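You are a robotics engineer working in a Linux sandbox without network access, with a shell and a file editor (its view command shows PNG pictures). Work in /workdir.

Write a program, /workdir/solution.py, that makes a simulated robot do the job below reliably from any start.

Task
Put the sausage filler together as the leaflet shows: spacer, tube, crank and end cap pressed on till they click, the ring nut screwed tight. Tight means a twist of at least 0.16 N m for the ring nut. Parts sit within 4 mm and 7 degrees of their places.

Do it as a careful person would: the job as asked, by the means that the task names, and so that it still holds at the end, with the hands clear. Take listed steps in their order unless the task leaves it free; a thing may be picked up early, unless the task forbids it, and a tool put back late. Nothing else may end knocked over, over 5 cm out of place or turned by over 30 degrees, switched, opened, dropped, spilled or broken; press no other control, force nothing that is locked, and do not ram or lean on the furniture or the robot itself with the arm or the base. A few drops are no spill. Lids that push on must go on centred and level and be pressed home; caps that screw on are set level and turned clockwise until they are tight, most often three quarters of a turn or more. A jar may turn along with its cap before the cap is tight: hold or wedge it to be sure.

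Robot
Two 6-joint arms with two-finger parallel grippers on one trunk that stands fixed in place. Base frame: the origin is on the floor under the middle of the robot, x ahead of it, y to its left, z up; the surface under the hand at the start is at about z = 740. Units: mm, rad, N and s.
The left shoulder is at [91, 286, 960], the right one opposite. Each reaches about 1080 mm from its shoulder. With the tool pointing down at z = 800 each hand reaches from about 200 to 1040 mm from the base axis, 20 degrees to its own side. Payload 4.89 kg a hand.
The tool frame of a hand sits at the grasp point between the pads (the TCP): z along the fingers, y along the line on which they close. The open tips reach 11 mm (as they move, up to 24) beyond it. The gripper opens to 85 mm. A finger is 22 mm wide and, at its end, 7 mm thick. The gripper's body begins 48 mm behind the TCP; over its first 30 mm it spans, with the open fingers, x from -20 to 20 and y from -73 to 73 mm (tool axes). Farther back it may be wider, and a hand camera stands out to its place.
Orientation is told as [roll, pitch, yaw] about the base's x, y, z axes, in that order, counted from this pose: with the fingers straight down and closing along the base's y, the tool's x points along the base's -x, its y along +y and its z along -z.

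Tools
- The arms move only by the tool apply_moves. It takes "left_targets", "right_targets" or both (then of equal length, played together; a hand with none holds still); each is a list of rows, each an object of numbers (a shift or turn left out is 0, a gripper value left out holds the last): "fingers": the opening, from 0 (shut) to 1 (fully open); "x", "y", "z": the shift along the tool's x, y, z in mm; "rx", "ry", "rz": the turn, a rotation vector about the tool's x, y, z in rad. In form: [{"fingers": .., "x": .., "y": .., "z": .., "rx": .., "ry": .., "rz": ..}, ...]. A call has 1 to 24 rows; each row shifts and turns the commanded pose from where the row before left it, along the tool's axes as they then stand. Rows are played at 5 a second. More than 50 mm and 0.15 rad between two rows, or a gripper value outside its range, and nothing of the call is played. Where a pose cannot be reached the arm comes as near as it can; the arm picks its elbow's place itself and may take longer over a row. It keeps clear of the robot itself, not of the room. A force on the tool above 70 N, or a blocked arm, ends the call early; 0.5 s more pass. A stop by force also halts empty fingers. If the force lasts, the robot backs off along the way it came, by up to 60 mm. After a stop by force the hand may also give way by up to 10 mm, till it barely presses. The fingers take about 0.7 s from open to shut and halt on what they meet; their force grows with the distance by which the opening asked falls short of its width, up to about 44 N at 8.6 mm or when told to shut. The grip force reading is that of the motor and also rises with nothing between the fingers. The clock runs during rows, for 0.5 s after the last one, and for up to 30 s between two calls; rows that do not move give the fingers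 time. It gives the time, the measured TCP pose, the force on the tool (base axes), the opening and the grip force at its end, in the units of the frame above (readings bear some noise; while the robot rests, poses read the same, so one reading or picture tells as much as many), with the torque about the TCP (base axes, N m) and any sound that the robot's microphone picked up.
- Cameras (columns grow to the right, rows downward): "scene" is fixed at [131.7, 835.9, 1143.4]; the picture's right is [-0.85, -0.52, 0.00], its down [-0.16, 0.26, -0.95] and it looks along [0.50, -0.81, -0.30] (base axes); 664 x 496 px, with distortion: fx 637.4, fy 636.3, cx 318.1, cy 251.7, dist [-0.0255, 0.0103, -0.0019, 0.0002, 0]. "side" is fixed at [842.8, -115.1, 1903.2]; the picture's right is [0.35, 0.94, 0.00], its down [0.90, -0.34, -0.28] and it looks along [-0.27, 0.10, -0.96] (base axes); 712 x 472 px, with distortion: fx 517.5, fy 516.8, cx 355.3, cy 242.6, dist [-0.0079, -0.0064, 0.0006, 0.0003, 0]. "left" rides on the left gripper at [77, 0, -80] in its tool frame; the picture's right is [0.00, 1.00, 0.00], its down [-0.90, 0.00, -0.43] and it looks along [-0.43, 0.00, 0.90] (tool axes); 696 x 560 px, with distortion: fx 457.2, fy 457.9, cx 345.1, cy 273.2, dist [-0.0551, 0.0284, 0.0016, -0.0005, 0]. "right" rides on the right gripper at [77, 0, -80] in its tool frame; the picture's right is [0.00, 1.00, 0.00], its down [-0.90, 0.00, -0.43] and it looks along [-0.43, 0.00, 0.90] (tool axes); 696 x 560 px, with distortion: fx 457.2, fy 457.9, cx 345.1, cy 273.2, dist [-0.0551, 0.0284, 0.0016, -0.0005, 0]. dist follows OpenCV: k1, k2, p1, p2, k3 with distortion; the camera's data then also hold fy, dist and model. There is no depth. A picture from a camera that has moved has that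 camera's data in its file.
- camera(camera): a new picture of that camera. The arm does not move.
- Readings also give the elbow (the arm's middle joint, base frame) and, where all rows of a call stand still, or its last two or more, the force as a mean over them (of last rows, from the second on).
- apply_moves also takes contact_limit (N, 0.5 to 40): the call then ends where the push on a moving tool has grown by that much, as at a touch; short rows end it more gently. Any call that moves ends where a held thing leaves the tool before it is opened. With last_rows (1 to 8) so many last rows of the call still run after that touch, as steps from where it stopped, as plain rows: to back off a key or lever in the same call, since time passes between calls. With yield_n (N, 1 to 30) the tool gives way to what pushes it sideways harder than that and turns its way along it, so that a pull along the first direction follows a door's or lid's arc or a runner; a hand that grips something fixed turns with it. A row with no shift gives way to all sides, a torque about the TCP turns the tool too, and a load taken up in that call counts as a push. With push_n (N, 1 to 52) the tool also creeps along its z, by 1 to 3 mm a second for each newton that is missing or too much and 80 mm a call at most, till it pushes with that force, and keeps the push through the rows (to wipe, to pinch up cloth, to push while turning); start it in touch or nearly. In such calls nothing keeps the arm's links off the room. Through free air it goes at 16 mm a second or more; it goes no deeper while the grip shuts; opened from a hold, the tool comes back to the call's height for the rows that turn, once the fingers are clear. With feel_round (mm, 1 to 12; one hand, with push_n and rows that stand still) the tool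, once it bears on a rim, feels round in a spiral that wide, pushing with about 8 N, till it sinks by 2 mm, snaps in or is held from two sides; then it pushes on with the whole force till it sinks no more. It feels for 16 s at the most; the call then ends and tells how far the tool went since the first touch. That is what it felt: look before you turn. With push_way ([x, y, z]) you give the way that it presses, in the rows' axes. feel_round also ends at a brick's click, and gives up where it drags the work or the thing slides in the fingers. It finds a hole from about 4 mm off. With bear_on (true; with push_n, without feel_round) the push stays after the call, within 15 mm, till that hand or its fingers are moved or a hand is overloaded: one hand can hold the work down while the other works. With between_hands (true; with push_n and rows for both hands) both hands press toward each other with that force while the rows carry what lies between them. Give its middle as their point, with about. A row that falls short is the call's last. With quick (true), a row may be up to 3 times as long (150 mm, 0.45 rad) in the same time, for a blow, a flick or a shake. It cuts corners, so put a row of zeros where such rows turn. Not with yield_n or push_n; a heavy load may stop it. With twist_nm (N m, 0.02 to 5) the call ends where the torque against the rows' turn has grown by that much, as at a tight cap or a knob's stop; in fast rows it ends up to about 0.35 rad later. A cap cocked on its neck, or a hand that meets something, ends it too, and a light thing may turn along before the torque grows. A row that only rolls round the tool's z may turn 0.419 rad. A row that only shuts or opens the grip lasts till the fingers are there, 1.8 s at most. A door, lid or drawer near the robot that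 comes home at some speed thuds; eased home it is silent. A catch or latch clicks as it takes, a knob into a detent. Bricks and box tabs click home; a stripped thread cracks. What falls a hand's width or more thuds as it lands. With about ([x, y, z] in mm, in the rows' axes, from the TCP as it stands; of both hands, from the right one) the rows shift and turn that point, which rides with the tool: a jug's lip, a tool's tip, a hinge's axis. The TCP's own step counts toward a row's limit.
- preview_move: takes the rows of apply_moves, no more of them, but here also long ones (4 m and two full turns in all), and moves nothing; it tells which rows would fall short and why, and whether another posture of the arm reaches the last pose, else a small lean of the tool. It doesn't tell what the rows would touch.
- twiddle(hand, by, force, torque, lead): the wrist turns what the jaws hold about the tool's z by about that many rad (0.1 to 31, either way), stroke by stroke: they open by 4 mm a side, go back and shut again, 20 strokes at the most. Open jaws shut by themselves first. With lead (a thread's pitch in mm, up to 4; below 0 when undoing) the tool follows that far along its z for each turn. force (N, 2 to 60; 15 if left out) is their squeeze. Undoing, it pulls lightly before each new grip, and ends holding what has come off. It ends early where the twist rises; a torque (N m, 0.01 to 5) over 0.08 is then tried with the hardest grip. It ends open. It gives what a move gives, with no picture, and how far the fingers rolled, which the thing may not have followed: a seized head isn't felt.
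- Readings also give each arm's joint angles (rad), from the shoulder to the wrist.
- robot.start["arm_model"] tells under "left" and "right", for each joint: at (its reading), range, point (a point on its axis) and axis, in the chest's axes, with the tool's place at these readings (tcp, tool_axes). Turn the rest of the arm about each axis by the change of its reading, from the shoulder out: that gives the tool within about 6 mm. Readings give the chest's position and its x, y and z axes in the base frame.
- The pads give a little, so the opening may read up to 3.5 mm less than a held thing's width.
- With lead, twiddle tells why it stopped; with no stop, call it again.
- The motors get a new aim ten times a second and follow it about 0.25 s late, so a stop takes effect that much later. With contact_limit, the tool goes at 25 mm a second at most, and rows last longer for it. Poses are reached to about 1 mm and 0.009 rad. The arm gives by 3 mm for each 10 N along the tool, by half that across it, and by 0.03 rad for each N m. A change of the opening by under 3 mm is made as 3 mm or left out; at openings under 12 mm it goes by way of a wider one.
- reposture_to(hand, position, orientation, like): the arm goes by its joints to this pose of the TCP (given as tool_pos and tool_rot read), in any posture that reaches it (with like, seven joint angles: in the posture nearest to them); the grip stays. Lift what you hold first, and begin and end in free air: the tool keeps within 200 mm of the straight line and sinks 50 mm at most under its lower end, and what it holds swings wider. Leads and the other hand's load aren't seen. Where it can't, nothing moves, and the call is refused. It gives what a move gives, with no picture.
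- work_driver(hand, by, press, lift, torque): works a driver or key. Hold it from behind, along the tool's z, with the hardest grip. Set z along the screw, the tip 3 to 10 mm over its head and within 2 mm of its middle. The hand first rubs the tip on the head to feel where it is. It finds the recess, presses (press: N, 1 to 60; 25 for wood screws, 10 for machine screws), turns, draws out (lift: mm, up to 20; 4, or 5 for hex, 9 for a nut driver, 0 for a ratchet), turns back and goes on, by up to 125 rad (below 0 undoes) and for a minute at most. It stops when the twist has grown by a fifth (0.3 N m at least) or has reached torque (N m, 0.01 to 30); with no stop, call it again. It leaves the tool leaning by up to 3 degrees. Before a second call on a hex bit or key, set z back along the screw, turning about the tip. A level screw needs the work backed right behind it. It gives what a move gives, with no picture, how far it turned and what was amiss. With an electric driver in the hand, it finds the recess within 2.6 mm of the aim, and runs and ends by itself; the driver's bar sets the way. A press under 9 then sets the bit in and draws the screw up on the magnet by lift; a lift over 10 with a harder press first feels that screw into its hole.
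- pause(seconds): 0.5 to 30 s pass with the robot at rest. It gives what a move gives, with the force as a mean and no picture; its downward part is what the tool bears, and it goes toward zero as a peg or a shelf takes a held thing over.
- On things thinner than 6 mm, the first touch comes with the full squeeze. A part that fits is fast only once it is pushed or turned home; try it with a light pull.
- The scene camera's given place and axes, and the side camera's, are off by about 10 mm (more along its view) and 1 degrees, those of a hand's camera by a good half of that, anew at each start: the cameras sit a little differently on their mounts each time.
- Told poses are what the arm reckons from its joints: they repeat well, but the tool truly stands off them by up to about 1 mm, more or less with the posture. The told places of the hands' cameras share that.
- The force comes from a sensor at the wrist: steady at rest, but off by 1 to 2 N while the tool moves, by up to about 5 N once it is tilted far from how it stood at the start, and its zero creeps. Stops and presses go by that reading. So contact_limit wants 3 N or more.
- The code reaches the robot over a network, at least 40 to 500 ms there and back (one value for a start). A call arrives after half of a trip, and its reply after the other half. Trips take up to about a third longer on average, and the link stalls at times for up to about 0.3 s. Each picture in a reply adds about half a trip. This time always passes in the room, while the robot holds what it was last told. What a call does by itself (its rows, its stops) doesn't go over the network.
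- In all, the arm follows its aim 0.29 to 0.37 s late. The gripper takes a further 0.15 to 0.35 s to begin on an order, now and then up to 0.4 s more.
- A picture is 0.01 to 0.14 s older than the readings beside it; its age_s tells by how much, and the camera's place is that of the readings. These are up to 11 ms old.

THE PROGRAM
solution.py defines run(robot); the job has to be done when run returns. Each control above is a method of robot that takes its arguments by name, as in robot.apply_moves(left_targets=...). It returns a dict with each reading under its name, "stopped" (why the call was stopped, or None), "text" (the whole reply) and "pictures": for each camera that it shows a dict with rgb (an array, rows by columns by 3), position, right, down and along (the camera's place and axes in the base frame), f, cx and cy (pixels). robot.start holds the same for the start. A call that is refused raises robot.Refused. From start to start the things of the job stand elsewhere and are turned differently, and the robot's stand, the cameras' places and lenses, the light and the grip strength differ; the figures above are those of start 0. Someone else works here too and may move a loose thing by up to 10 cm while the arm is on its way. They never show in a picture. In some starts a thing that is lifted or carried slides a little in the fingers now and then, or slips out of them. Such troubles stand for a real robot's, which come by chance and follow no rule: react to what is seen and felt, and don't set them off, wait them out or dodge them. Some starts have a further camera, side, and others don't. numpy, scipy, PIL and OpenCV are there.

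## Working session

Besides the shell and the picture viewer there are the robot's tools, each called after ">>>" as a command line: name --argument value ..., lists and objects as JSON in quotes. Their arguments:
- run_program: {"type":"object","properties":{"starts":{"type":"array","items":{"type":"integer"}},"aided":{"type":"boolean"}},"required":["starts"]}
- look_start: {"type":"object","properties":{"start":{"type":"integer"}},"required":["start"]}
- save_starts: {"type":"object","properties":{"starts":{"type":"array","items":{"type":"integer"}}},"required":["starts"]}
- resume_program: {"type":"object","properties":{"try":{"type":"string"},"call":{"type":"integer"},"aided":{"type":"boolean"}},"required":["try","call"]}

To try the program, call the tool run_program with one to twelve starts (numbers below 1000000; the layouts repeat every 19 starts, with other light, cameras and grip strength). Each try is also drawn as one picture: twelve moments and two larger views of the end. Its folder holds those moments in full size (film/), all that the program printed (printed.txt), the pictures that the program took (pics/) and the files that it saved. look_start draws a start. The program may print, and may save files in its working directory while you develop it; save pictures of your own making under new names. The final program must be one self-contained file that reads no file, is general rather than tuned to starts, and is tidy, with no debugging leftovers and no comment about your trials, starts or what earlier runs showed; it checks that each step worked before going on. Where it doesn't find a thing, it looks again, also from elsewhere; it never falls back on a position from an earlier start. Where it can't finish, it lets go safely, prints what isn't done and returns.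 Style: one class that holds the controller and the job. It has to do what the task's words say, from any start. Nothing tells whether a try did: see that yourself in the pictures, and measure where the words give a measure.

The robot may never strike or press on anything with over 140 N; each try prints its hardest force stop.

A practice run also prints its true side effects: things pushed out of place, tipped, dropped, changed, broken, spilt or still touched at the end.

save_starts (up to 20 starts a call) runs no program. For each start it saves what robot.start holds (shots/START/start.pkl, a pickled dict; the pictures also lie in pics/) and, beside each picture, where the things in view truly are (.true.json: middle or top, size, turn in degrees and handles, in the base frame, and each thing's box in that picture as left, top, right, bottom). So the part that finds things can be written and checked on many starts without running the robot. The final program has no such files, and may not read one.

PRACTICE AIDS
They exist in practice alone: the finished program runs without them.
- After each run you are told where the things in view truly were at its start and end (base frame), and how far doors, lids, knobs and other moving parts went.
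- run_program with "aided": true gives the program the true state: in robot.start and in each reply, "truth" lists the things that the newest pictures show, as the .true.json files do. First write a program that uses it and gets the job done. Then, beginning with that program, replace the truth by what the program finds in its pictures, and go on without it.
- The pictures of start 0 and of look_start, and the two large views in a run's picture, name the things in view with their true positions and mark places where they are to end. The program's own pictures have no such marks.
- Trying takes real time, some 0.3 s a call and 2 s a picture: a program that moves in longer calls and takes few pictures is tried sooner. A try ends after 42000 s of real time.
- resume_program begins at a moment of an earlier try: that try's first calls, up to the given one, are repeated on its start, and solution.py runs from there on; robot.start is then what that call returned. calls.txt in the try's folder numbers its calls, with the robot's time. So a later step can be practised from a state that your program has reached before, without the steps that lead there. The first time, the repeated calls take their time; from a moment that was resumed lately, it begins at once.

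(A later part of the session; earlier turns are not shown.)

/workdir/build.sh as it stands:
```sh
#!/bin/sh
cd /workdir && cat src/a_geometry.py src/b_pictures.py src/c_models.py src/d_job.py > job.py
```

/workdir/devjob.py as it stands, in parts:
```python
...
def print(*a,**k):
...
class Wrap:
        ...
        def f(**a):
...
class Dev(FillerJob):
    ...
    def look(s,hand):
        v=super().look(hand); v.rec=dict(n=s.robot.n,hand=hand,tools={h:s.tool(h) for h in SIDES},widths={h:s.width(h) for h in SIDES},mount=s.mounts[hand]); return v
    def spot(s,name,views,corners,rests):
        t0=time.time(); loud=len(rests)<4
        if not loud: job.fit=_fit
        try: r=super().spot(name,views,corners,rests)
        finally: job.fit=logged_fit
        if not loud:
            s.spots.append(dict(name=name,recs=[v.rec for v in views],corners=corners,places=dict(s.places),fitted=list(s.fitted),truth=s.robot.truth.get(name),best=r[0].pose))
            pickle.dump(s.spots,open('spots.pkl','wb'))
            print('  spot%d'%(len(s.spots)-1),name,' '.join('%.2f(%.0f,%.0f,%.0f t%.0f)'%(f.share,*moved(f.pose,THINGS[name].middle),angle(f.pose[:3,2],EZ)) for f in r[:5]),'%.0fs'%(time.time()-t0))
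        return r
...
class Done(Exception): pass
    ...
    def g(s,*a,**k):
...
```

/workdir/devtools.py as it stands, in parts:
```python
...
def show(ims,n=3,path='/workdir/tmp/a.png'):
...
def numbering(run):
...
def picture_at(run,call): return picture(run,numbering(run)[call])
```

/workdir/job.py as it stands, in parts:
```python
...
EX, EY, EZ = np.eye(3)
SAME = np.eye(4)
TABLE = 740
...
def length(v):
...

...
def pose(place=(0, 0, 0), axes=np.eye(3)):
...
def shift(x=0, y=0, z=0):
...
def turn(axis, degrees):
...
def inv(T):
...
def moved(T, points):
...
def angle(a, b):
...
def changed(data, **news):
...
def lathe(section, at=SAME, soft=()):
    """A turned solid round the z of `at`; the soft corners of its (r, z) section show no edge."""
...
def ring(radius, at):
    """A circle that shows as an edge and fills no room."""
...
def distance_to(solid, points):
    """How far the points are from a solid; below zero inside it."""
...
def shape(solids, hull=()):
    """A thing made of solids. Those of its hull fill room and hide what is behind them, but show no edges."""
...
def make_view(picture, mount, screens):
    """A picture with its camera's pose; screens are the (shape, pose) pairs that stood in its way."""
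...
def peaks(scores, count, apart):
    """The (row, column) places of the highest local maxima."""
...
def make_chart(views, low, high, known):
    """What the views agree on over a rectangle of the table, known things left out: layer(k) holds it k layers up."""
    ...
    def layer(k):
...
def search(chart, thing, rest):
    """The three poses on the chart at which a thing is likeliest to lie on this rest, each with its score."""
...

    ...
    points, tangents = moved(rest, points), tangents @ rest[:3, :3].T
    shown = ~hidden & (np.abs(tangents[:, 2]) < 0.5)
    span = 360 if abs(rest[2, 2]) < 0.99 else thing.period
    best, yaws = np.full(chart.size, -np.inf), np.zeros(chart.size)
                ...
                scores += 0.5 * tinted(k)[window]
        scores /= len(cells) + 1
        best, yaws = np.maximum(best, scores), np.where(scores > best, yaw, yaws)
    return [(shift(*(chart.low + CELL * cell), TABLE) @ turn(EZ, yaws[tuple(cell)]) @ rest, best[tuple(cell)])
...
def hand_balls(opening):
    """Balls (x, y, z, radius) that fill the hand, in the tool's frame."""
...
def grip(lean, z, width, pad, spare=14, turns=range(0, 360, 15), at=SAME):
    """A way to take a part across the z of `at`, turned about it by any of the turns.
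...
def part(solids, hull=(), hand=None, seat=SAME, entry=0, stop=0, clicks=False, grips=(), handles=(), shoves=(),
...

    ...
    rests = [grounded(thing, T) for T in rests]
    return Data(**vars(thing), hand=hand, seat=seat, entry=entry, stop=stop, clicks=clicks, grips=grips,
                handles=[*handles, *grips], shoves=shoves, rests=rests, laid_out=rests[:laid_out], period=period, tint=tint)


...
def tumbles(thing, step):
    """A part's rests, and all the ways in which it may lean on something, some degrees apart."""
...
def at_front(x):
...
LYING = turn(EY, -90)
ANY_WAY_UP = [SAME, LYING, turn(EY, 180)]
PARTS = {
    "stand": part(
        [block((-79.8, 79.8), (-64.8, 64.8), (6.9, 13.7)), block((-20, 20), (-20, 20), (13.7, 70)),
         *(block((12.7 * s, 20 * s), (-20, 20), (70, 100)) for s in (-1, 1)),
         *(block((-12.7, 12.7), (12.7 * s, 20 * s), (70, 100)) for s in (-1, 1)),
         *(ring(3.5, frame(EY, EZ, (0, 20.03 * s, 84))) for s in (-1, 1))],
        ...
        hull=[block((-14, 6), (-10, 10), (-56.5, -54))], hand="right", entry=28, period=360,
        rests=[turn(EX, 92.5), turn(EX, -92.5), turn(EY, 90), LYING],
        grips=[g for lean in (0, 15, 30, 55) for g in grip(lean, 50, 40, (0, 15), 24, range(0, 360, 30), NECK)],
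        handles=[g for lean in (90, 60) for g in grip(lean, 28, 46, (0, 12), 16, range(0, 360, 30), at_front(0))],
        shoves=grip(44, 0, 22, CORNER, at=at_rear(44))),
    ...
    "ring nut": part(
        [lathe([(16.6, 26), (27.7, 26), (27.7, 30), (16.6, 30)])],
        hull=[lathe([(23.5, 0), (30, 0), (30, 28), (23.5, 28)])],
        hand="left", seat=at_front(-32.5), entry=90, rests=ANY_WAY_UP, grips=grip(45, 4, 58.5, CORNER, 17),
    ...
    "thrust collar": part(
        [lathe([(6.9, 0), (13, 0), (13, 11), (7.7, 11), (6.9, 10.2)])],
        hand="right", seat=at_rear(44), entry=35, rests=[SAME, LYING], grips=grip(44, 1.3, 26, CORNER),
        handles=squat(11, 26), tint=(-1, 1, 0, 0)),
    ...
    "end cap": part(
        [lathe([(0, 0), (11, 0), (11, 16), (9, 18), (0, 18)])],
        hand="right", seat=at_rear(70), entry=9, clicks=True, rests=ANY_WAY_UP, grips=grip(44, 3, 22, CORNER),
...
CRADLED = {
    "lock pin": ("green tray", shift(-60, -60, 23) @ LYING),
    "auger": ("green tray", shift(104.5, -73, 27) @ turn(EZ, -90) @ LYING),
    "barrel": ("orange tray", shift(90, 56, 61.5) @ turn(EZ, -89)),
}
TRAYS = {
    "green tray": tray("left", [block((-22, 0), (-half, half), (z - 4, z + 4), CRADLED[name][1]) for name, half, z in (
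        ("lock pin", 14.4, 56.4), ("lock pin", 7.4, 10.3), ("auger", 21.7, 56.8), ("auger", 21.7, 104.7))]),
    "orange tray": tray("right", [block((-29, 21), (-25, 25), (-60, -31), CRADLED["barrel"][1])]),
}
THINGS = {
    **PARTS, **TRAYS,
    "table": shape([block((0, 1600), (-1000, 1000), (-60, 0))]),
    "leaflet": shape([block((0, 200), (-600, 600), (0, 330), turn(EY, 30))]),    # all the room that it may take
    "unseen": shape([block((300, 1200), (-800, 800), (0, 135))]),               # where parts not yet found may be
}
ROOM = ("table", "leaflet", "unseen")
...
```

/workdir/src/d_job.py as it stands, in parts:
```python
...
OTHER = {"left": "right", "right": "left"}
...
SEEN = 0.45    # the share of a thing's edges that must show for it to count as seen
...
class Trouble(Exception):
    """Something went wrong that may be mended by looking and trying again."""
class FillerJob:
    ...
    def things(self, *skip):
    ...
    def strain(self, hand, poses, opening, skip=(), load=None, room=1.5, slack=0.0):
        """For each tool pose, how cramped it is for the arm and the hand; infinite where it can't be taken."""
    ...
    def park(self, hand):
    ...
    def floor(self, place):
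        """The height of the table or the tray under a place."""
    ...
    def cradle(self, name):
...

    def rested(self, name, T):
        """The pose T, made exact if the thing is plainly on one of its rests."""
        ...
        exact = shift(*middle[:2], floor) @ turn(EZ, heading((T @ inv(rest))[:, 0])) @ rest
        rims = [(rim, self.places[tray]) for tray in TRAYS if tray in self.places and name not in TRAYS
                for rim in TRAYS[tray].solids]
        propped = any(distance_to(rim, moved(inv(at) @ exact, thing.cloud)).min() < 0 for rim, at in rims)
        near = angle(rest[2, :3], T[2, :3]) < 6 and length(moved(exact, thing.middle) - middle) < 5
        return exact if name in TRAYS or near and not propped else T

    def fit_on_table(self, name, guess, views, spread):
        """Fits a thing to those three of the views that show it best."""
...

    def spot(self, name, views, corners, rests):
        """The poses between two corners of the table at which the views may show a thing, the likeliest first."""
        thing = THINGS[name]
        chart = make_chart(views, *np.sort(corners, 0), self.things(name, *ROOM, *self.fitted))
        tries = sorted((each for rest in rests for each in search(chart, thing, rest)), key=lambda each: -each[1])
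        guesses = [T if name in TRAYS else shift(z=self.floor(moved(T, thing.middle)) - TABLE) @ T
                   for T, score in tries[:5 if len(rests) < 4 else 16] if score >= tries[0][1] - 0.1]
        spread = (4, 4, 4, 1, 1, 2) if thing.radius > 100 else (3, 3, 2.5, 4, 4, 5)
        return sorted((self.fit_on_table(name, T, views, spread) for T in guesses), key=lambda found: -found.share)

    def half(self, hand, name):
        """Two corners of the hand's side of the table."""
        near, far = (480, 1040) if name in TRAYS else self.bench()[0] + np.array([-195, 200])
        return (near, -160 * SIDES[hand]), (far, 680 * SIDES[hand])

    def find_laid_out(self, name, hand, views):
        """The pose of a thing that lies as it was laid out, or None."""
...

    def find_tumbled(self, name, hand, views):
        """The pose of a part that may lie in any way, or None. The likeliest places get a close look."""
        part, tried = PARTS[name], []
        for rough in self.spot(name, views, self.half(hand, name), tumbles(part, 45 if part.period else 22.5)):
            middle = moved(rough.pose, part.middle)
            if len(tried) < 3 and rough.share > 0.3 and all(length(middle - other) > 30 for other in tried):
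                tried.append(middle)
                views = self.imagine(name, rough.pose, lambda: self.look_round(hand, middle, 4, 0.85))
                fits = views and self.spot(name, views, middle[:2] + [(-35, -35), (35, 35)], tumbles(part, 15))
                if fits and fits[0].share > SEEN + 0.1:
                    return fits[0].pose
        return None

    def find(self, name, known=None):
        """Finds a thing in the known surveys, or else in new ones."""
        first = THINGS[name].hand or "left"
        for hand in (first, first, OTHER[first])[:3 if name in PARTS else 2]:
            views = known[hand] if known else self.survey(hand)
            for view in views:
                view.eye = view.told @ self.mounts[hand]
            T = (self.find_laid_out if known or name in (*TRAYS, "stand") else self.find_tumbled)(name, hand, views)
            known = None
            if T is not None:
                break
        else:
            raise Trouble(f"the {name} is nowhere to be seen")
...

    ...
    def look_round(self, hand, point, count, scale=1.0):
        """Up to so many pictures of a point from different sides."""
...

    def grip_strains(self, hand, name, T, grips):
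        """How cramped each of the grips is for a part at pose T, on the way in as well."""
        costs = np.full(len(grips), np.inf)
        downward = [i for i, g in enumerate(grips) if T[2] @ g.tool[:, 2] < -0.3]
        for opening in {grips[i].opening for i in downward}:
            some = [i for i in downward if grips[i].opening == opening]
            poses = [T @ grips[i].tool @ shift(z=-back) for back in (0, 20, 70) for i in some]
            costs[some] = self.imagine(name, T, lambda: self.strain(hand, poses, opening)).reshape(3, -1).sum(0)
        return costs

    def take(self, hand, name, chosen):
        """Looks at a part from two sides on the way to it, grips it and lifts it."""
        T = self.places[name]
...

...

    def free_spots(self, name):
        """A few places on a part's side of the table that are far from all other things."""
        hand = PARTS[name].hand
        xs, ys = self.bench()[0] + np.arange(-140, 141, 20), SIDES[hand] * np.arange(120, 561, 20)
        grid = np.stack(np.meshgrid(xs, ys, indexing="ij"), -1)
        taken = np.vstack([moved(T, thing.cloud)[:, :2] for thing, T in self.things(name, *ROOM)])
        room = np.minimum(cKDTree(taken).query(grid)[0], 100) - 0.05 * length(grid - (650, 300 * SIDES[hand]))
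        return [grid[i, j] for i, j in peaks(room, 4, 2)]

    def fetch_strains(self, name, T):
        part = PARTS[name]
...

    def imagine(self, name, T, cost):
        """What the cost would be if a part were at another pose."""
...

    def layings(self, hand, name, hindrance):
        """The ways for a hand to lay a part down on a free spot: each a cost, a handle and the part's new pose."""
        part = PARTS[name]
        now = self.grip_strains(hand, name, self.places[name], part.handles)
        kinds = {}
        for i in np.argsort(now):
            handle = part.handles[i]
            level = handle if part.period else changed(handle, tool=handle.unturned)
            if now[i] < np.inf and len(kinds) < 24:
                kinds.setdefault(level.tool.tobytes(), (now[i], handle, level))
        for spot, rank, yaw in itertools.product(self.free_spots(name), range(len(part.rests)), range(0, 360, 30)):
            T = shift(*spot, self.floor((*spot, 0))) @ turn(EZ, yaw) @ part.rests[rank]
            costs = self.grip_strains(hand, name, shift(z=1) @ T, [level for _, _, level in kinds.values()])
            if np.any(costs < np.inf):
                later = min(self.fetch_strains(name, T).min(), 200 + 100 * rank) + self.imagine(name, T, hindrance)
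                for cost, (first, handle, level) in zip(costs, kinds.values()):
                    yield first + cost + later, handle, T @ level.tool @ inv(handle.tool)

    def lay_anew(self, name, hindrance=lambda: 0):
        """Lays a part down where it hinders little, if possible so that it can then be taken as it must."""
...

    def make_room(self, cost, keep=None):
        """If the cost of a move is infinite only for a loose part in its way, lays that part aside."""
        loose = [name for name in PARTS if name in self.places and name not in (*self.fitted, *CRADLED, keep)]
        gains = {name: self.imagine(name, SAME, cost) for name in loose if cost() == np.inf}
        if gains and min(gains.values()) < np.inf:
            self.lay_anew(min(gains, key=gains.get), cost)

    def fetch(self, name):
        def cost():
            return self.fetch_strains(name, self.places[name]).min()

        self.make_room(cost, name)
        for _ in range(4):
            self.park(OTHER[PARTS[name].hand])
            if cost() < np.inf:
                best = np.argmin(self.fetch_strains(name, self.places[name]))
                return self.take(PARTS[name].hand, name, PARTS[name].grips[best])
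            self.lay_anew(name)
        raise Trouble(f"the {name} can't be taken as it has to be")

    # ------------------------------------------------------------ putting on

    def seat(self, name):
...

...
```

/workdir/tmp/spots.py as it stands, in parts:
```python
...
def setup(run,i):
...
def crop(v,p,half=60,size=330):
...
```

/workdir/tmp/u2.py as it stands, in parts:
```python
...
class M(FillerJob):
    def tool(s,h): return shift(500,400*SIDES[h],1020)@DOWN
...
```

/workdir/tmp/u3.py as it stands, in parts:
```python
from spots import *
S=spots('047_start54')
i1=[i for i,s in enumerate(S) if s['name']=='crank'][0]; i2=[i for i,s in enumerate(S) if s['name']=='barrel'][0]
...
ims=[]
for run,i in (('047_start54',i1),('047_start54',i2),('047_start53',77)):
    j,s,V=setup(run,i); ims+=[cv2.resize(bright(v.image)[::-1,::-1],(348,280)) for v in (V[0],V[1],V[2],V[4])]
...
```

View /workdir/tmp/a.png

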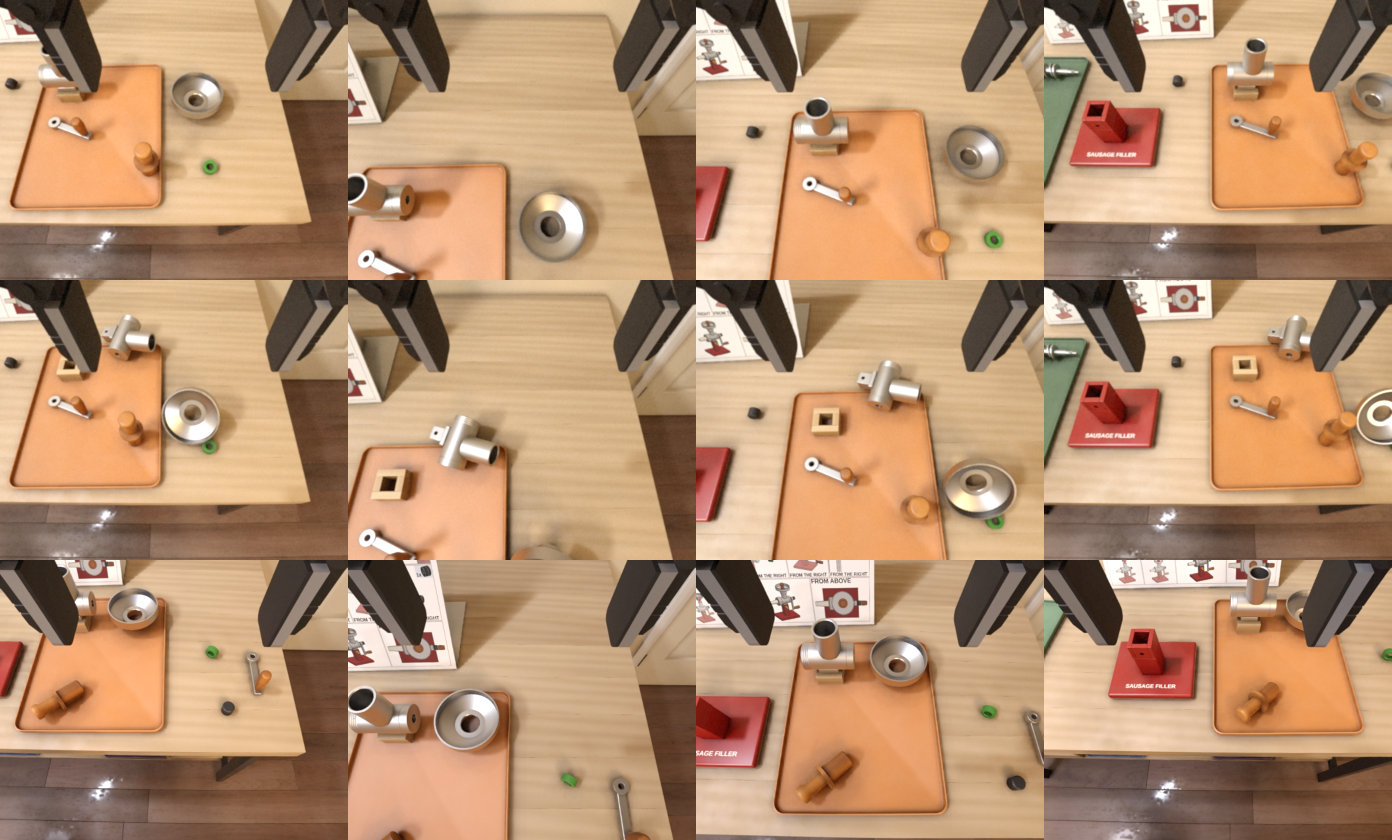

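```bash
cd /workdir && cat > tmp/u4.py <<'E'
from spots import *
ims=[]
for run,i in (('047_start54',71),('047_start54',135),('047_start53',77),('047_start54',24)):
    j,s,V=setup(run,i); n=s['name']; p=PARTS[n]
    ch=make_chart(V,*np.sort(s['corners'],0),j.things(n,*ROOM))
    tries=sorted((e for r in tumbles(p,45 if p.period else 22.5) for e in search(ch,p,r)),key=lambda e:-e[1])
    print(n,{k:v[:2,3].round().tolist() for k,v in j.places.items() if k in PARTS and v[1,3]*SIDES[p.hand]>-50})
    print(' '.join('%.2f(%.0f,%.0f t%.0f)'%(sc,*moved(T,p.middle)[:2],angle(T[:3,2],EZ)) for T,sc in tries[:12]))
    L=ch.layer(4)[:,MARGIN-10:-MARGIN+10,MARGIN-10:-MARGIN+10]; e=np.hypot(L[0],L[1])
    ims.append(cv2.resize(np.repeat((np.clip(e*1.5,0,1)*255).astype(np.uint8)[::-1,::-1,None],3,2),(700,350)))
show(ims,2)
E
./py tmp/u4.py
```

```text
crank {'barrel': [772.0, -273.0], 'hopper': [740.0, -537.0], 'pusher': [594.0, -444.0], 'stand': [660.0, -12.0], 'end cap': [789.0, -120.0], 'thrust collar': [597.0, -559.0]}
0.38(900,-45 t135) 0.37(900,-22 t135) 0.36(900,-28 t135) 0.35(880,-60 t135) 0.35(883,-122 t135) 0.34(900,-22 t135) 0.34(900,-142 t135) 0.33(678,-280 t0) 0.33(678,-280 t0) 0.33(893,-128 t135) 0.32(885,-85 t135) 0.32(890,-145 t135)
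barrel {'stand': [660.0, -12.0], 'end cap': [789.0, -120.0], 'thrust collar': [597.0, -559.0], 'pusher': [612.0, -419.0], 'hopper': [672.0, -527.0]}
0.23(900,-122 t90) 0.23(848,-388 t92) 0.23(785,-410 t45) 0.23(848,-390 t92) 0.23(860,-145 t135) 0.22(505,-372 t90) 0.22(785,-412 t45) 0.22(810,-418 t45) 0.21(505,-355 t90) 0.21(898,-140 t90) 0.21(845,-388 t90) 0.21(898,-122 t90)
pusher {'barrel': [780.0, -188.0], 'hopper': [787.0, -312.0], 'stand': [659.0, 6.0], 'end cap': [575.0, -498.0], 'thrust collar': [689.0, -477.0], 'crank': [688.0, -559.0]}
0.38(864,-208 t135) 0.36(877,-202 t135) 0.36(859,-95 t135) 0.34(874,-195 t45) 0.33(864,-208 t45) 0.33(862,-220 t45) 0.26(584,-192 t90) 0.26(582,-192 t67) 0.26(584,-190 t82) 0.25(897,-15 t112) 0.24(502,-172 t90) 0.23(889,-25 t90)
auger {'stand': [660.0, -12.0], 'ring nut': [601.0, 248.0], 'spacer': [673.0, 292.0], 'tube': [745.0, 351.0], 'lock pin': [634.0, 177.0]}
0.38(885,170 t45) 0.38(885,155 t45) 0.37(885,118 t45) 0.33(875,118 t135) 0.29(900,18 t135) 0.28(873,165 t135) 0.24(890,478 t90) 0.24(890,478 t90) 0.22(900,482 t112) 0.22(868,602 t90) 0.22(868,602 t90) 0.20(823,172 t90)
```

View /workdir/tmp/a.png

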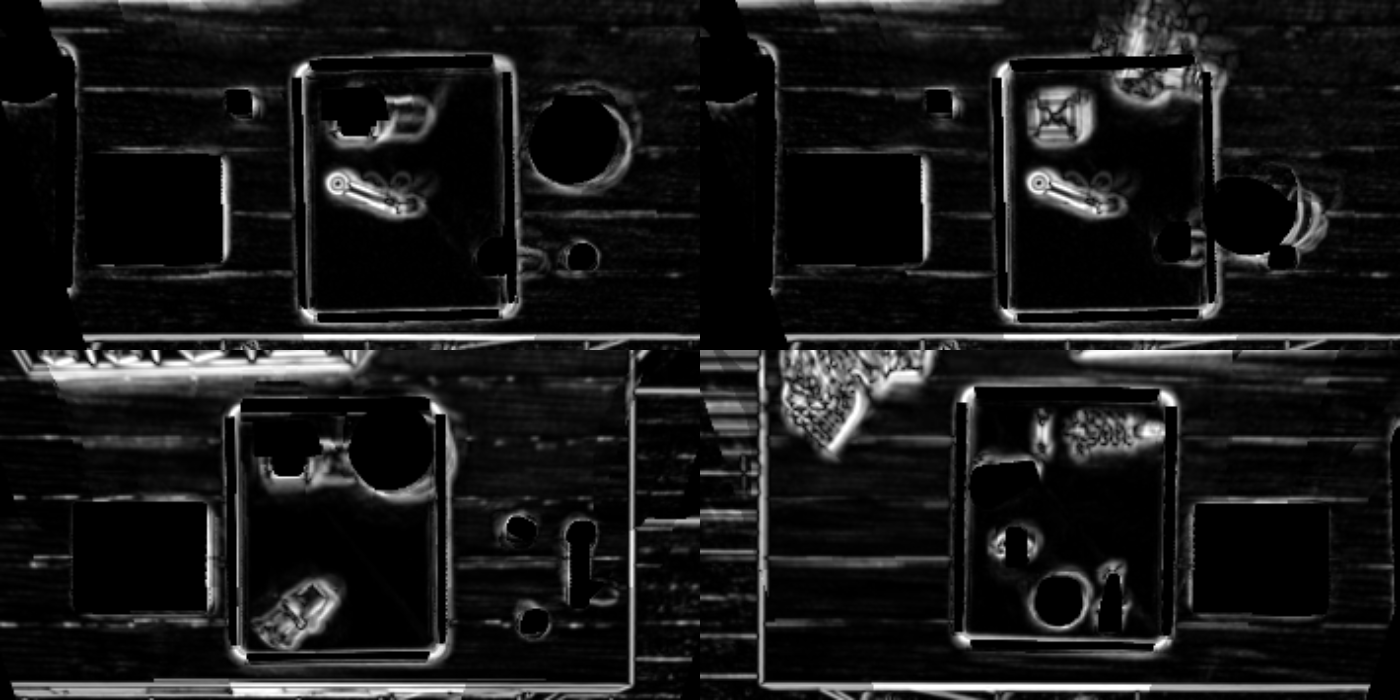

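```bash
cd /workdir && cat > tmp/u5.py <<'E'
from spots import *
ims=[]
j,s,V=setup('047_start54',7); ims+=[crop(v,(601,248,759),42,330) for v in V[:4]]
j,s,V=setup('047_start53',70); ims+=[crop(v,(623,-412,746),20,330) for v in V[:2]]
L=open('/workdir/runs/047_start53/log.txt').read().split('\n')
k=[i for i,l in enumerate(L) if 'TAKE right thrust collar' in l]
for i in k[3:5]:
    n=int(L[i].split()[0][1:]); mid=eval('('+','.join(L[i+2].split('mid [')[1].split(']')[0].split())+')')
    c=[q for q in numbering('047_start53') if q>n][0]
    ims.append(crop(make_view(picture_at('047_start53',c),s['recs'][0]['mount'],[]),mid,20,330))
show(ims,4)
E
./py tmp/u5.py; ./py - <<'E'
import cv2,numpy as np
a=cv2.imread('/workdir/tmp/a.png'); b=cv2.imread('/workdir/tmp/s_nut.png'); print(b.shape)
b=cv2.resize(b,(a.shape[1],int(b.shape[0]*a.shape[1]/b.shape[1])))
cv2.imwrite('/workdir/tmp/a.png',np.vstack([a,b[:450]]))
E
```

```text
(1120, 1680, 3)
```

View /workdir/tmp/a.png

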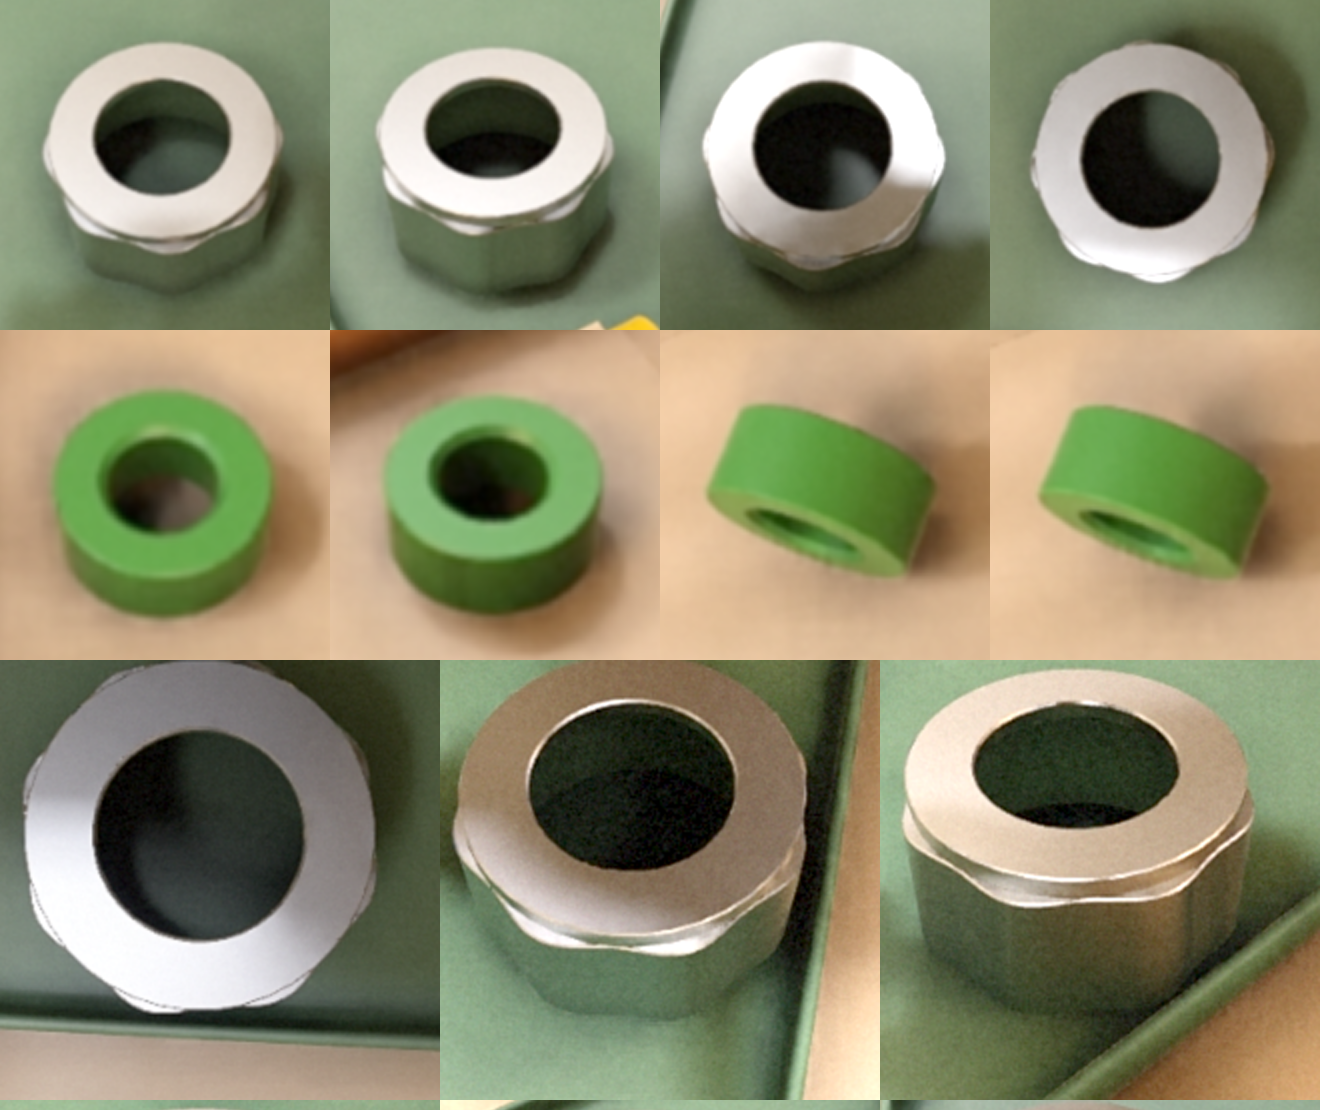

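```bash
cd /workdir && cat > ed.py <<'E'
"""tiny edit helper: with edit('d') as e: e.rep(a,b); e.between(a,b,new)"""
import glob,contextlib,os
class E:
    def rep(s,a,b):
        assert s.s.count(a)>=1, a
        s.s=s.s.replace(a,b)
    def between(s,a,b,new):
        i=s.s.index(a); j=s.s.index(b,i) if b else len(s.s); s.s=s.s[:i]+new+s.s[j:]
@contextlib.contextmanager
def edit(k):
    p=glob.glob('/workdir/src/%s_*.py'%k)[0] if len(k)==1 else '/workdir/'+k
    e=E(); e.s=open(p).read(); yield e; open(p,'w').write(e.s); os.system('/workdir/build.sh')
E
./py - <<'E'
from ed import *
with edit('b') as e:
    e.rep('''    shown = ~hidden & (np.abs(tangents[:, 2]) < 0.5)
''','''    shown = ~hidden & (np.abs(tangents[:, 2]) < 0.75)
    total = np.sum(length(tangents[~hidden, :2])) + 3
''')
    e.rep("        scores /= len(cells) + 1\n","        scores /= total\n")
with edit('c') as e:
    e.rep('''[lathe([(16.6, 26), (27.7, 26), (27.7, 30), (16.6, 30)])],
        hull=[lathe([(23.5, 0), (30, 0), (30, 28), (23.5, 28)])],''','''[lathe([(16.6, 26), (27.7, 26), (27.7, 30), (16.6, 30)]), ring(23.4, shift(z=-0.1)), ring(28.8, shift(z=-0.1))],
        hull=[lathe([(23.5, 0), (30, 0), (30, 28), (23.5, 28)])],''')
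    e.rep("[lathe([(6.9, 0), (13, 0), (13, 11), (7.7, 11), (6.9, 10.2)])],","[lathe([(6.9, 0.8), (7.7, 0), (13, 0), (13, 11), (7.7, 11), (6.9, 10.2)])],")
    e.rep("entry=35, rests=[SAME, LYING], grips","entry=35, rests=ANY_WAY_UP, grips")
    e.rep("[lathe([(0, 0), (11, 0), (11, 16), (9, 18), (0, 18)])],","[lathe([(0, 9), (3.8, 9), (3.8, 0), (11, 0), (11, 16), (9, 18), (0, 18)])],")
    e.rep("rests=[turn(EX, 92.5), turn(EX, -92.5), turn(EY, 90), LYING],","rests=[turn(EX, -92.5), turn(EY, 90), turn(EX, 92.5), LYING],")
    e.rep("for lean in (0, 15, 30, 55) for g in grip(lean, 50, 40, (0, 15), 24,","for lean in (0, 15, 30, 47, 60) for g in grip(lean, 50, 40, (0, 15), 24,")
    e.rep("handles=[g for lean in (90, 60) for g in grip(lean, 28, 46, (0, 12), 16, range(0, 360, 30), at_front(0))],",
          "handles=[g for lean in (90, 55) for g in grip(lean, 38, 45, (0, 8), 16, range(0, 360, 30), at_front(0))],")
    e.rep('''    return Data(**vars(thing), hand=hand,''','''    handles = [*handles, *grips]
    for handle in handles:
        handle.level = handle.tool if period else handle.unturned
        balls = hand_balls(handle.opening)
        handle.rank = min([len(rests)] + [i for i, T in enumerate(rests) if T[2] @ handle.level[:, 2] < -0.3
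                                          and np.all(moved(T @ handle.level, balls[:, :3])[:, 2] > balls[:, 3] - 1)])
    return Data(**vars(thing), hand=hand,''')
    e.rep("handles=[*handles, *grips], shoves","handles=handles, shoves")
with edit('d') as e:
    e.between('''        rims = [(rim,''','''        near = angle(''','''        cloud = moved(exact, thing.cloud)
        propped = floor > 0 and any(distance_to(solid, moved(inv(at), cloud)).min() < -0.5
                                    for other, at in self.things(name, *ROOM) for solid in other.bulk)
''')
    e.between('    def spot(','    def half(','''    def spot(self, name, views, corners, rests):
        """The poses between two corners of the table at which the views may show a thing, the likeliest first."""
        thing = THINGS[name]
        known = self.things(name, *ROOM, *(self.fitted if name in self.fitted else ()))
        chart = make_chart(views, *np.sort(corners, 0), known)
        tries = sorted((each for rest in rests for each in search(chart, thing, rest)), key=lambda each: -each[1])
        middles = np.array([moved(T, thing.middle) for T, _ in tries])
        worth = [score - 0.02 * np.sum(length(middles[:i] - middles[i]) < 30) for i, (_, score) in enumerate(tries)]
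        spread, fits = (4, 4, 4, 1, 1, 2) if thing.radius > 100 else (3, 3, 2.5, 4, 4, 5), []
        for i in np.argsort(worth)[::-1][:3 + len(rests)][:18]:
            if worth[i] > max(worth) - 0.1 or len(rests) > 3:
                rise = 0 if name in TRAYS else self.floor(middles[i]) - TABLE
                fits.append(self.fit_on_table(name, shift(z=rise) @ tries[i][0], views, spread))
        return sorted(fits, key=lambda found: -found.share)

''')
    e.between('    def find_tumbled(','    def find(','''    def find_tumbled(self, name, hand, views):
        """The pose of a part that may lie in any way, or None. The likeliest places get a close look."""
        def likelihood(found):
            as_laid_out = any(abs(rest[2, 2] - found.pose[2, 2]) < 0.1 for rest in part.laid_out)
            return found.share + 0.03 * as_laid_out

        part, tried, fits = PARTS[name], [], []
        for tray in (tray for tray in TRAYS if TRAYS[tray].hand == hand):
            self.places[tray] = self.fit_on_table(tray, self.places[tray], views, (4, 4, 1, 0.3, 0.3, 1.5)).pose
        roughs = self.spot(name, views, self.half(hand, name), tumbles(part, 45 if part.period else 22.5))
        if name in CRADLED:
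            roughs.append(self.fit_on_table(name, self.cradle(name), views, (3, 3, 1, 2, 2, 2)))
        for rough in sorted(roughs, key=likelihood, reverse=True):
            middle = moved(rough.pose, part.middle)
            if len(tried) == 3 or rough.share < 0.3 or any(found.share > SEEN + 0.15 for found in fits):
                break
            if all(length(middle - other) > 30 for other in tried):
                tried.append(middle)
                close = self.imagine(name, rough.pose, lambda: self.look_round(hand, middle, 4, 0.85))
                if len(close) > 1:
                    fits += self.spot(name, close, middle[:2] + [(-35, -35), (35, 35)], tumbles(part, 15))
                    fits.append(self.fit_on_table(name, rough.pose, close, (3, 3, 3, 4, 4, 4)))
        return max((found for found in fits if found.share > SEEN), key=likelihood, default=Data(pose=None)).pose

''')
    e.between('    def grip_strains(','    def take(','''    def grip_strains(self, hand, name, T, grips):
        """How cramped each of the grips is for a part at pose T, on the way in and as the fingers shut."""
        costs = np.full(len(grips), np.inf)
        downward = [i for i, g in enumerate(grips) if T[2] @ g.tool[:, 2] < -0.3]
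        for width, opening in {(grips[i].width, grips[i].opening) for i in downward}:
            some = [i for i in downward if (grips[i].width, grips[i].opening) == (width, opening)]
            poses = [T @ grips[i].tool @ shift(z=-back) for back in (0, 20, 70) for i in some]
            costs[some] = self.imagine(name, T, lambda: self.strain(hand, poses, opening)).reshape(3, -1).sum(0)
            costs[some] += 0.2 * self.strain(hand, poses[:len(some)], width, [name], slack=1)
        return costs

''')
    e.between('    def free_spots(','    def fetch_strains(','''    def free_spots(self, name):
        """A few places on and beside a part's tray that are far from all other things."""
        centre = next(self.places[tray][:2, 3] for tray in TRAYS if TRAYS[tray].hand == PARTS[name].hand)
        grid = centre + np.stack(np.meshgrid(np.arange(-130, 131, 20), np.arange(-200, 201, 20), indexing="ij"), -1)
        taken = np.vstack([moved(T, thing.cloud)[:, :2] for thing, T in self.things(name, *ROOM)])
        room = np.minimum(cKDTree(taken).query(grid)[0], 100) - 0.05 * length(grid - (650, centre[1]))
        return [grid[i, j] for i, j in peaks(room, 5, 2)]

''')
    e.between('    def imagine(','    def imagine(','''    def awkwardness(self, name, T):
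        """How much it takes to get a part from pose T into one of its grips; some 200 for each time it is laid anew."""
        part = PARTS[name]
        cost = self.fetch_strains(name, T).min()
        if cost == np.inf:
            detours = [200 * (1 + handle.rank) for handle in part.handles]
            cost = np.min(self.grip_strains(part.hand, name, T, part.handles) + detours)
        return min(cost, 2000)

''')
    e.between('    def layings(','    def lay_anew(','''    def layings(self, hand, name, hindrance):
        """The ways for a hand to lay a part down on a free spot: each a cost, a handle and the part's new pose."""
        part, kinds = PARTS[name], {}
        now = self.grip_strains(hand, name, self.places[name], part.handles)
        for i in np.argsort(now)[:np.sum(now < np.inf)]:
            kinds.setdefault(part.handles[i].level.tobytes(), (now[i], part.handles[i]))
        levelled = [changed(handle, tool=handle.level) for _, handle in kinds.values()]
        for spot, rest, yaw in itertools.product(self.free_spots(name), part.rests, range(0, 360, 30)):
            T = shift(*spot, self.floor((*spot, 0))) @ turn(EZ, yaw) @ rest
            costs = self.grip_strains(hand, name, shift(z=1) @ T, levelled)
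            if np.any(costs < np.inf) and not self.crowded(name, shift(z=1) @ T):
                later = self.awkwardness(name, T) + self.imagine(name, T, hindrance)
                for cost, (first, handle) in zip(costs, kinds.values()):
                    yield first + cost + later, handle, T @ handle.level @ inv(handle.tool)

''')
    e.between('''        cloud = moved(exact, thing.cloud)''','''        near = angle(''','')
    e.rep("        return exact if name in TRAYS or near and not propped else T\n","        return exact if name in TRAYS or near and not (floor and self.crowded(name, exact)) else T\n")
    e.between('    def rested(','    def rested(','''    def crowded(self, name, T):
        """Whether a thing at pose T would run into any other."""
        cloud = moved(T, THINGS[name].cloud)
        return any(distance_to(solid, moved(inv(at), cloud)).min() < -0.5 for other, at in self.things(name, *ROOM)
                   for solid in other.bulk if length(at[:3, 3] - T[:3, 3]) < 300)

''')
    e.between('    def make_room(','    # ------------------------------------------------------------ putting on','''    def make_room(self, cost, keep=None):
        """If a move is very costly only for a loose part in its way, lays that part aside. Tells whether it did."""
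        now = min(cost(), 2000)
        loose = [name for name in PARTS if name in self.places and name not in (*self.fitted, *CRADLED, keep)]
        costs = {name: self.imagine(name, SAME, cost) for name in loose if now > 200}
        if not costs or min(costs.values()) > now - 150:
            return False
        self.lay_anew(min(costs, key=costs.get), cost)
        return True

    def fetch(self, name):
        part = PARTS[name]
        for _ in range(5):
            self.park(OTHER[part.hand])
            costs = self.fetch_strains(name, self.places[name])
            if costs.min() < np.inf:
                return self.take(part.hand, name, part.grips[np.argmin(costs)])
            if not self.make_room(lambda: self.awkwardness(name, self.places[name]), name):
                self.lay_anew(name)
        raise Trouble(f"the {name} can't be taken as it has to be")

''')
E
./py tmp/t6.py 2>&1 | awk '{print $1,$5,$6,$7,$8,$9,$10,$11,$12,$13,$14,$15,$16,$17}' | head -19 | cut -c1-200; ./py -c "
from devjob import *
for n,p in PARTS.items(): print(n,[h.rank for i,h in enumerate(p.handles) if p.period or i==0 or np.abs(h.level-p.handles[i-1].level).max()>0][:40])"
```

```text
19 gre:74/1 ora:69/2 loc:50/1 aug:64/1 bar:79/1 hop:74/1 spa:83/2 rin:79/2 thr:84/1 end:75/1 pus:66/1 tub:80/1 cra:75(55)/1
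20 gre:74/2 ora:65/3 loc:64/1 aug:66/2 bar:84/0 hop:82/1 spa:84/1 rin:78/1 thr:86/1 end:80/1 pus:76/1 tub:90/1 cra:80(49)/0
21 gre:79/1 ora:64/1 loc:65/1 aug:70/1 bar:82/1 hop:84/1 spa:85/1 rin:83/1 thr:85/1 end:79/1 pus:79/1 tub:86/1 cra:72(55)/2
22 gre:80/1 ora:65(53)/1 loc:68/1 aug:73/2 bar:75/1 hop:82/1 spa:85/1[t10~11] rin:80/0 thr:81/1 end:72/0 pus:71/1 tub:83(60)/1 cra:78/1
23 gre:73/1 ora:61/1 loc:66/1 aug:70/0 bar:80/2 hop:79/1 spa:87/0 rin:83/0 thr:81/2 end:78/1 pus:72/2 tub:84/1 cra:83/2
24 gre:79/1 ora:74/1 loc:65/1 aug:71/1 bar:78/0 hop:78/1 spa:86/0 rin:82/1 thr:84/1 end:74/1 pus:73/1 tub:86/0 cra:74(39)/1
25 gre:76/2 ora:61/3 loc:64/1 aug:65/3 bar:69/1 hop:71/2 spa:81/3 rin:79/3 thr:74/1 end:67/1 pus:69/1 tub:77(54)/3 cra:63/3
26 gre:74/2 ora:77/2 loc:66/0 aug:61/2 bar:83/1 hop:83/1 spa:77/1 rin:81/1 thr:85/2 end:84/2 pus:79/2 tub:80/1 cra:76(59)/2
27 gre:84/2 ora:70/1 loc:69/2 aug:70/3 bar:79/1 hop:84/1 spa:86/2 rin:83/2 thr:84/2 end:76/1 pus:73(57)/1 tub:88/2 cra:81(55)/1
28 gre:83/1 ora:63/1 loc:68/1 aug:75/1 bar:80/0 hop:80/0 spa:86/1 rin:82/1 thr:81/0 end:81/1 pus:75/1 tub:84/1 cra:72(51)/2
29 gre:73/0 ora:72/2 loc:59/1 aug:56/1 bar:76/1 hop:76/1 spa:75/2 rin:75/1 thr:83/1 end:77/1 pus:74/1 tub:74/1 cra:69(53)/3
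30 gre:77/1 ora:67/1 loc:66/0 aug:70/1 bar:78/1 hop:80/1 spa:81/0 rin:79/1 thr:79/2 end:78/1 pus:69/1 tub:74/1 cra:82(60)/2
31 gre:81/1 ora:65/1 loc:63/1 aug:68/2 bar:78/1 hop:75/1 spa:83/1 rin:83/1 thr:81/1 end:77/0 pus:66/1 tub:87/2 cra:66(48)/1
32 gre:77/1 ora:67/1 loc:51/1 aug:71/1 bar:80/1 hop:81/1 spa:86/1 rin:83/1 thr:85/0 end:81/0 pus:77/1 tub:88/1 cra:73(63)/0
33 gre:71/2 ora:70/3 loc:62/1 aug:60/1 bar:76/2 hop:73/1 spa:83/1 rin:81/1 thr:82/1 end:75/1 pus:78/1 tub:79(45)/1[t101~94] cra:80(45)/2
34 gre:78/1 ora:69(59)/1 loc:63/0 aug:70/1 bar:79/1 hop:80/1 spa:84/0 rin:80/0 thr:81/1 end:72/1 pus:66/1 tub:84/1 cra:68(53)/2
35 gre:83/2 ora:63/2 loc:66/1 aug:69/1 bar:74/1 hop:70/0 spa:86/1 rin:83/1 thr:80/1 end:72/0 pus:67/1 tub:85/0 cra:66(29)/4
36 gre:80/1 ora:74/1 loc:66/1 aug:72/1 bar:78/0 hop:71/1 spa:88/2 rin:81/2 thr:78/1 end:72/1 pus:66/1 tub:82/2 cra:50(50)/13
37 gre:72/0 ora:64/2 loc:62/1 aug:64/1 bar:73/2 hop:72/3 spa:78/1 rin:69/2 thr:76/2 end:76/2 pus:72/2 tub:75/1 cra:67(58)/4
stand [0, 0, 0, 0, 0, 0, 0, 0]
barrel [4, 4, 2, 2, 2, 4, 4, 4, 0, 0, 0, 4, 1, 1, 1, 1, 1, 1, 1, 1, 1, 0, 1, 1, 4, 4, 4, 4, 4, 4, 4, 4, 4, 4, 4, 4, 4, 4, 4, 4]
lock pin [0, 0, 0, 0, 0]
auger [0, 0, 0, 0, 0, 0, 0, 0, 0]
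spacer [1, 1, 0, 0, 0, 2, 2, 1, 0]
tube [1, 1, 1, 0, 0, 1, 1, 1, 1, 0]
ring nut [1, 1, 0, 0, 0, 2, 2, 1, 0]
thrust collar [1, 1, 0, 0, 0, 2, 2, 1, 0]
crank [0, 0, 0, 0, 0, 0, 0, 0, 0, 0, 0, 0, 0, 0, 0, 0, 0, 0, 0, 0, 0, 0, 0, 0, 0, 0, 0, 0, 0, 0, 0, 0, 0, 0, 0, 0, 0, 0, 0, 0]
end cap [1, 1, 0, 0, 0, 2, 2, 1, 0]
hopper [2, 0, 0, 0, 0, 0, 0, 0, 0, 0, 0, 0, 0, 0, 0, 0, 0, 0, 0, 0, 0, 0, 0, 0, 0, 0, 0, 0, 0, 0, 0, 0, 0, 0, 0, 0, 0, 0, 0, 0]
pusher [1, 0, 1, 1, 1, 1, 0, 0, 0]
```

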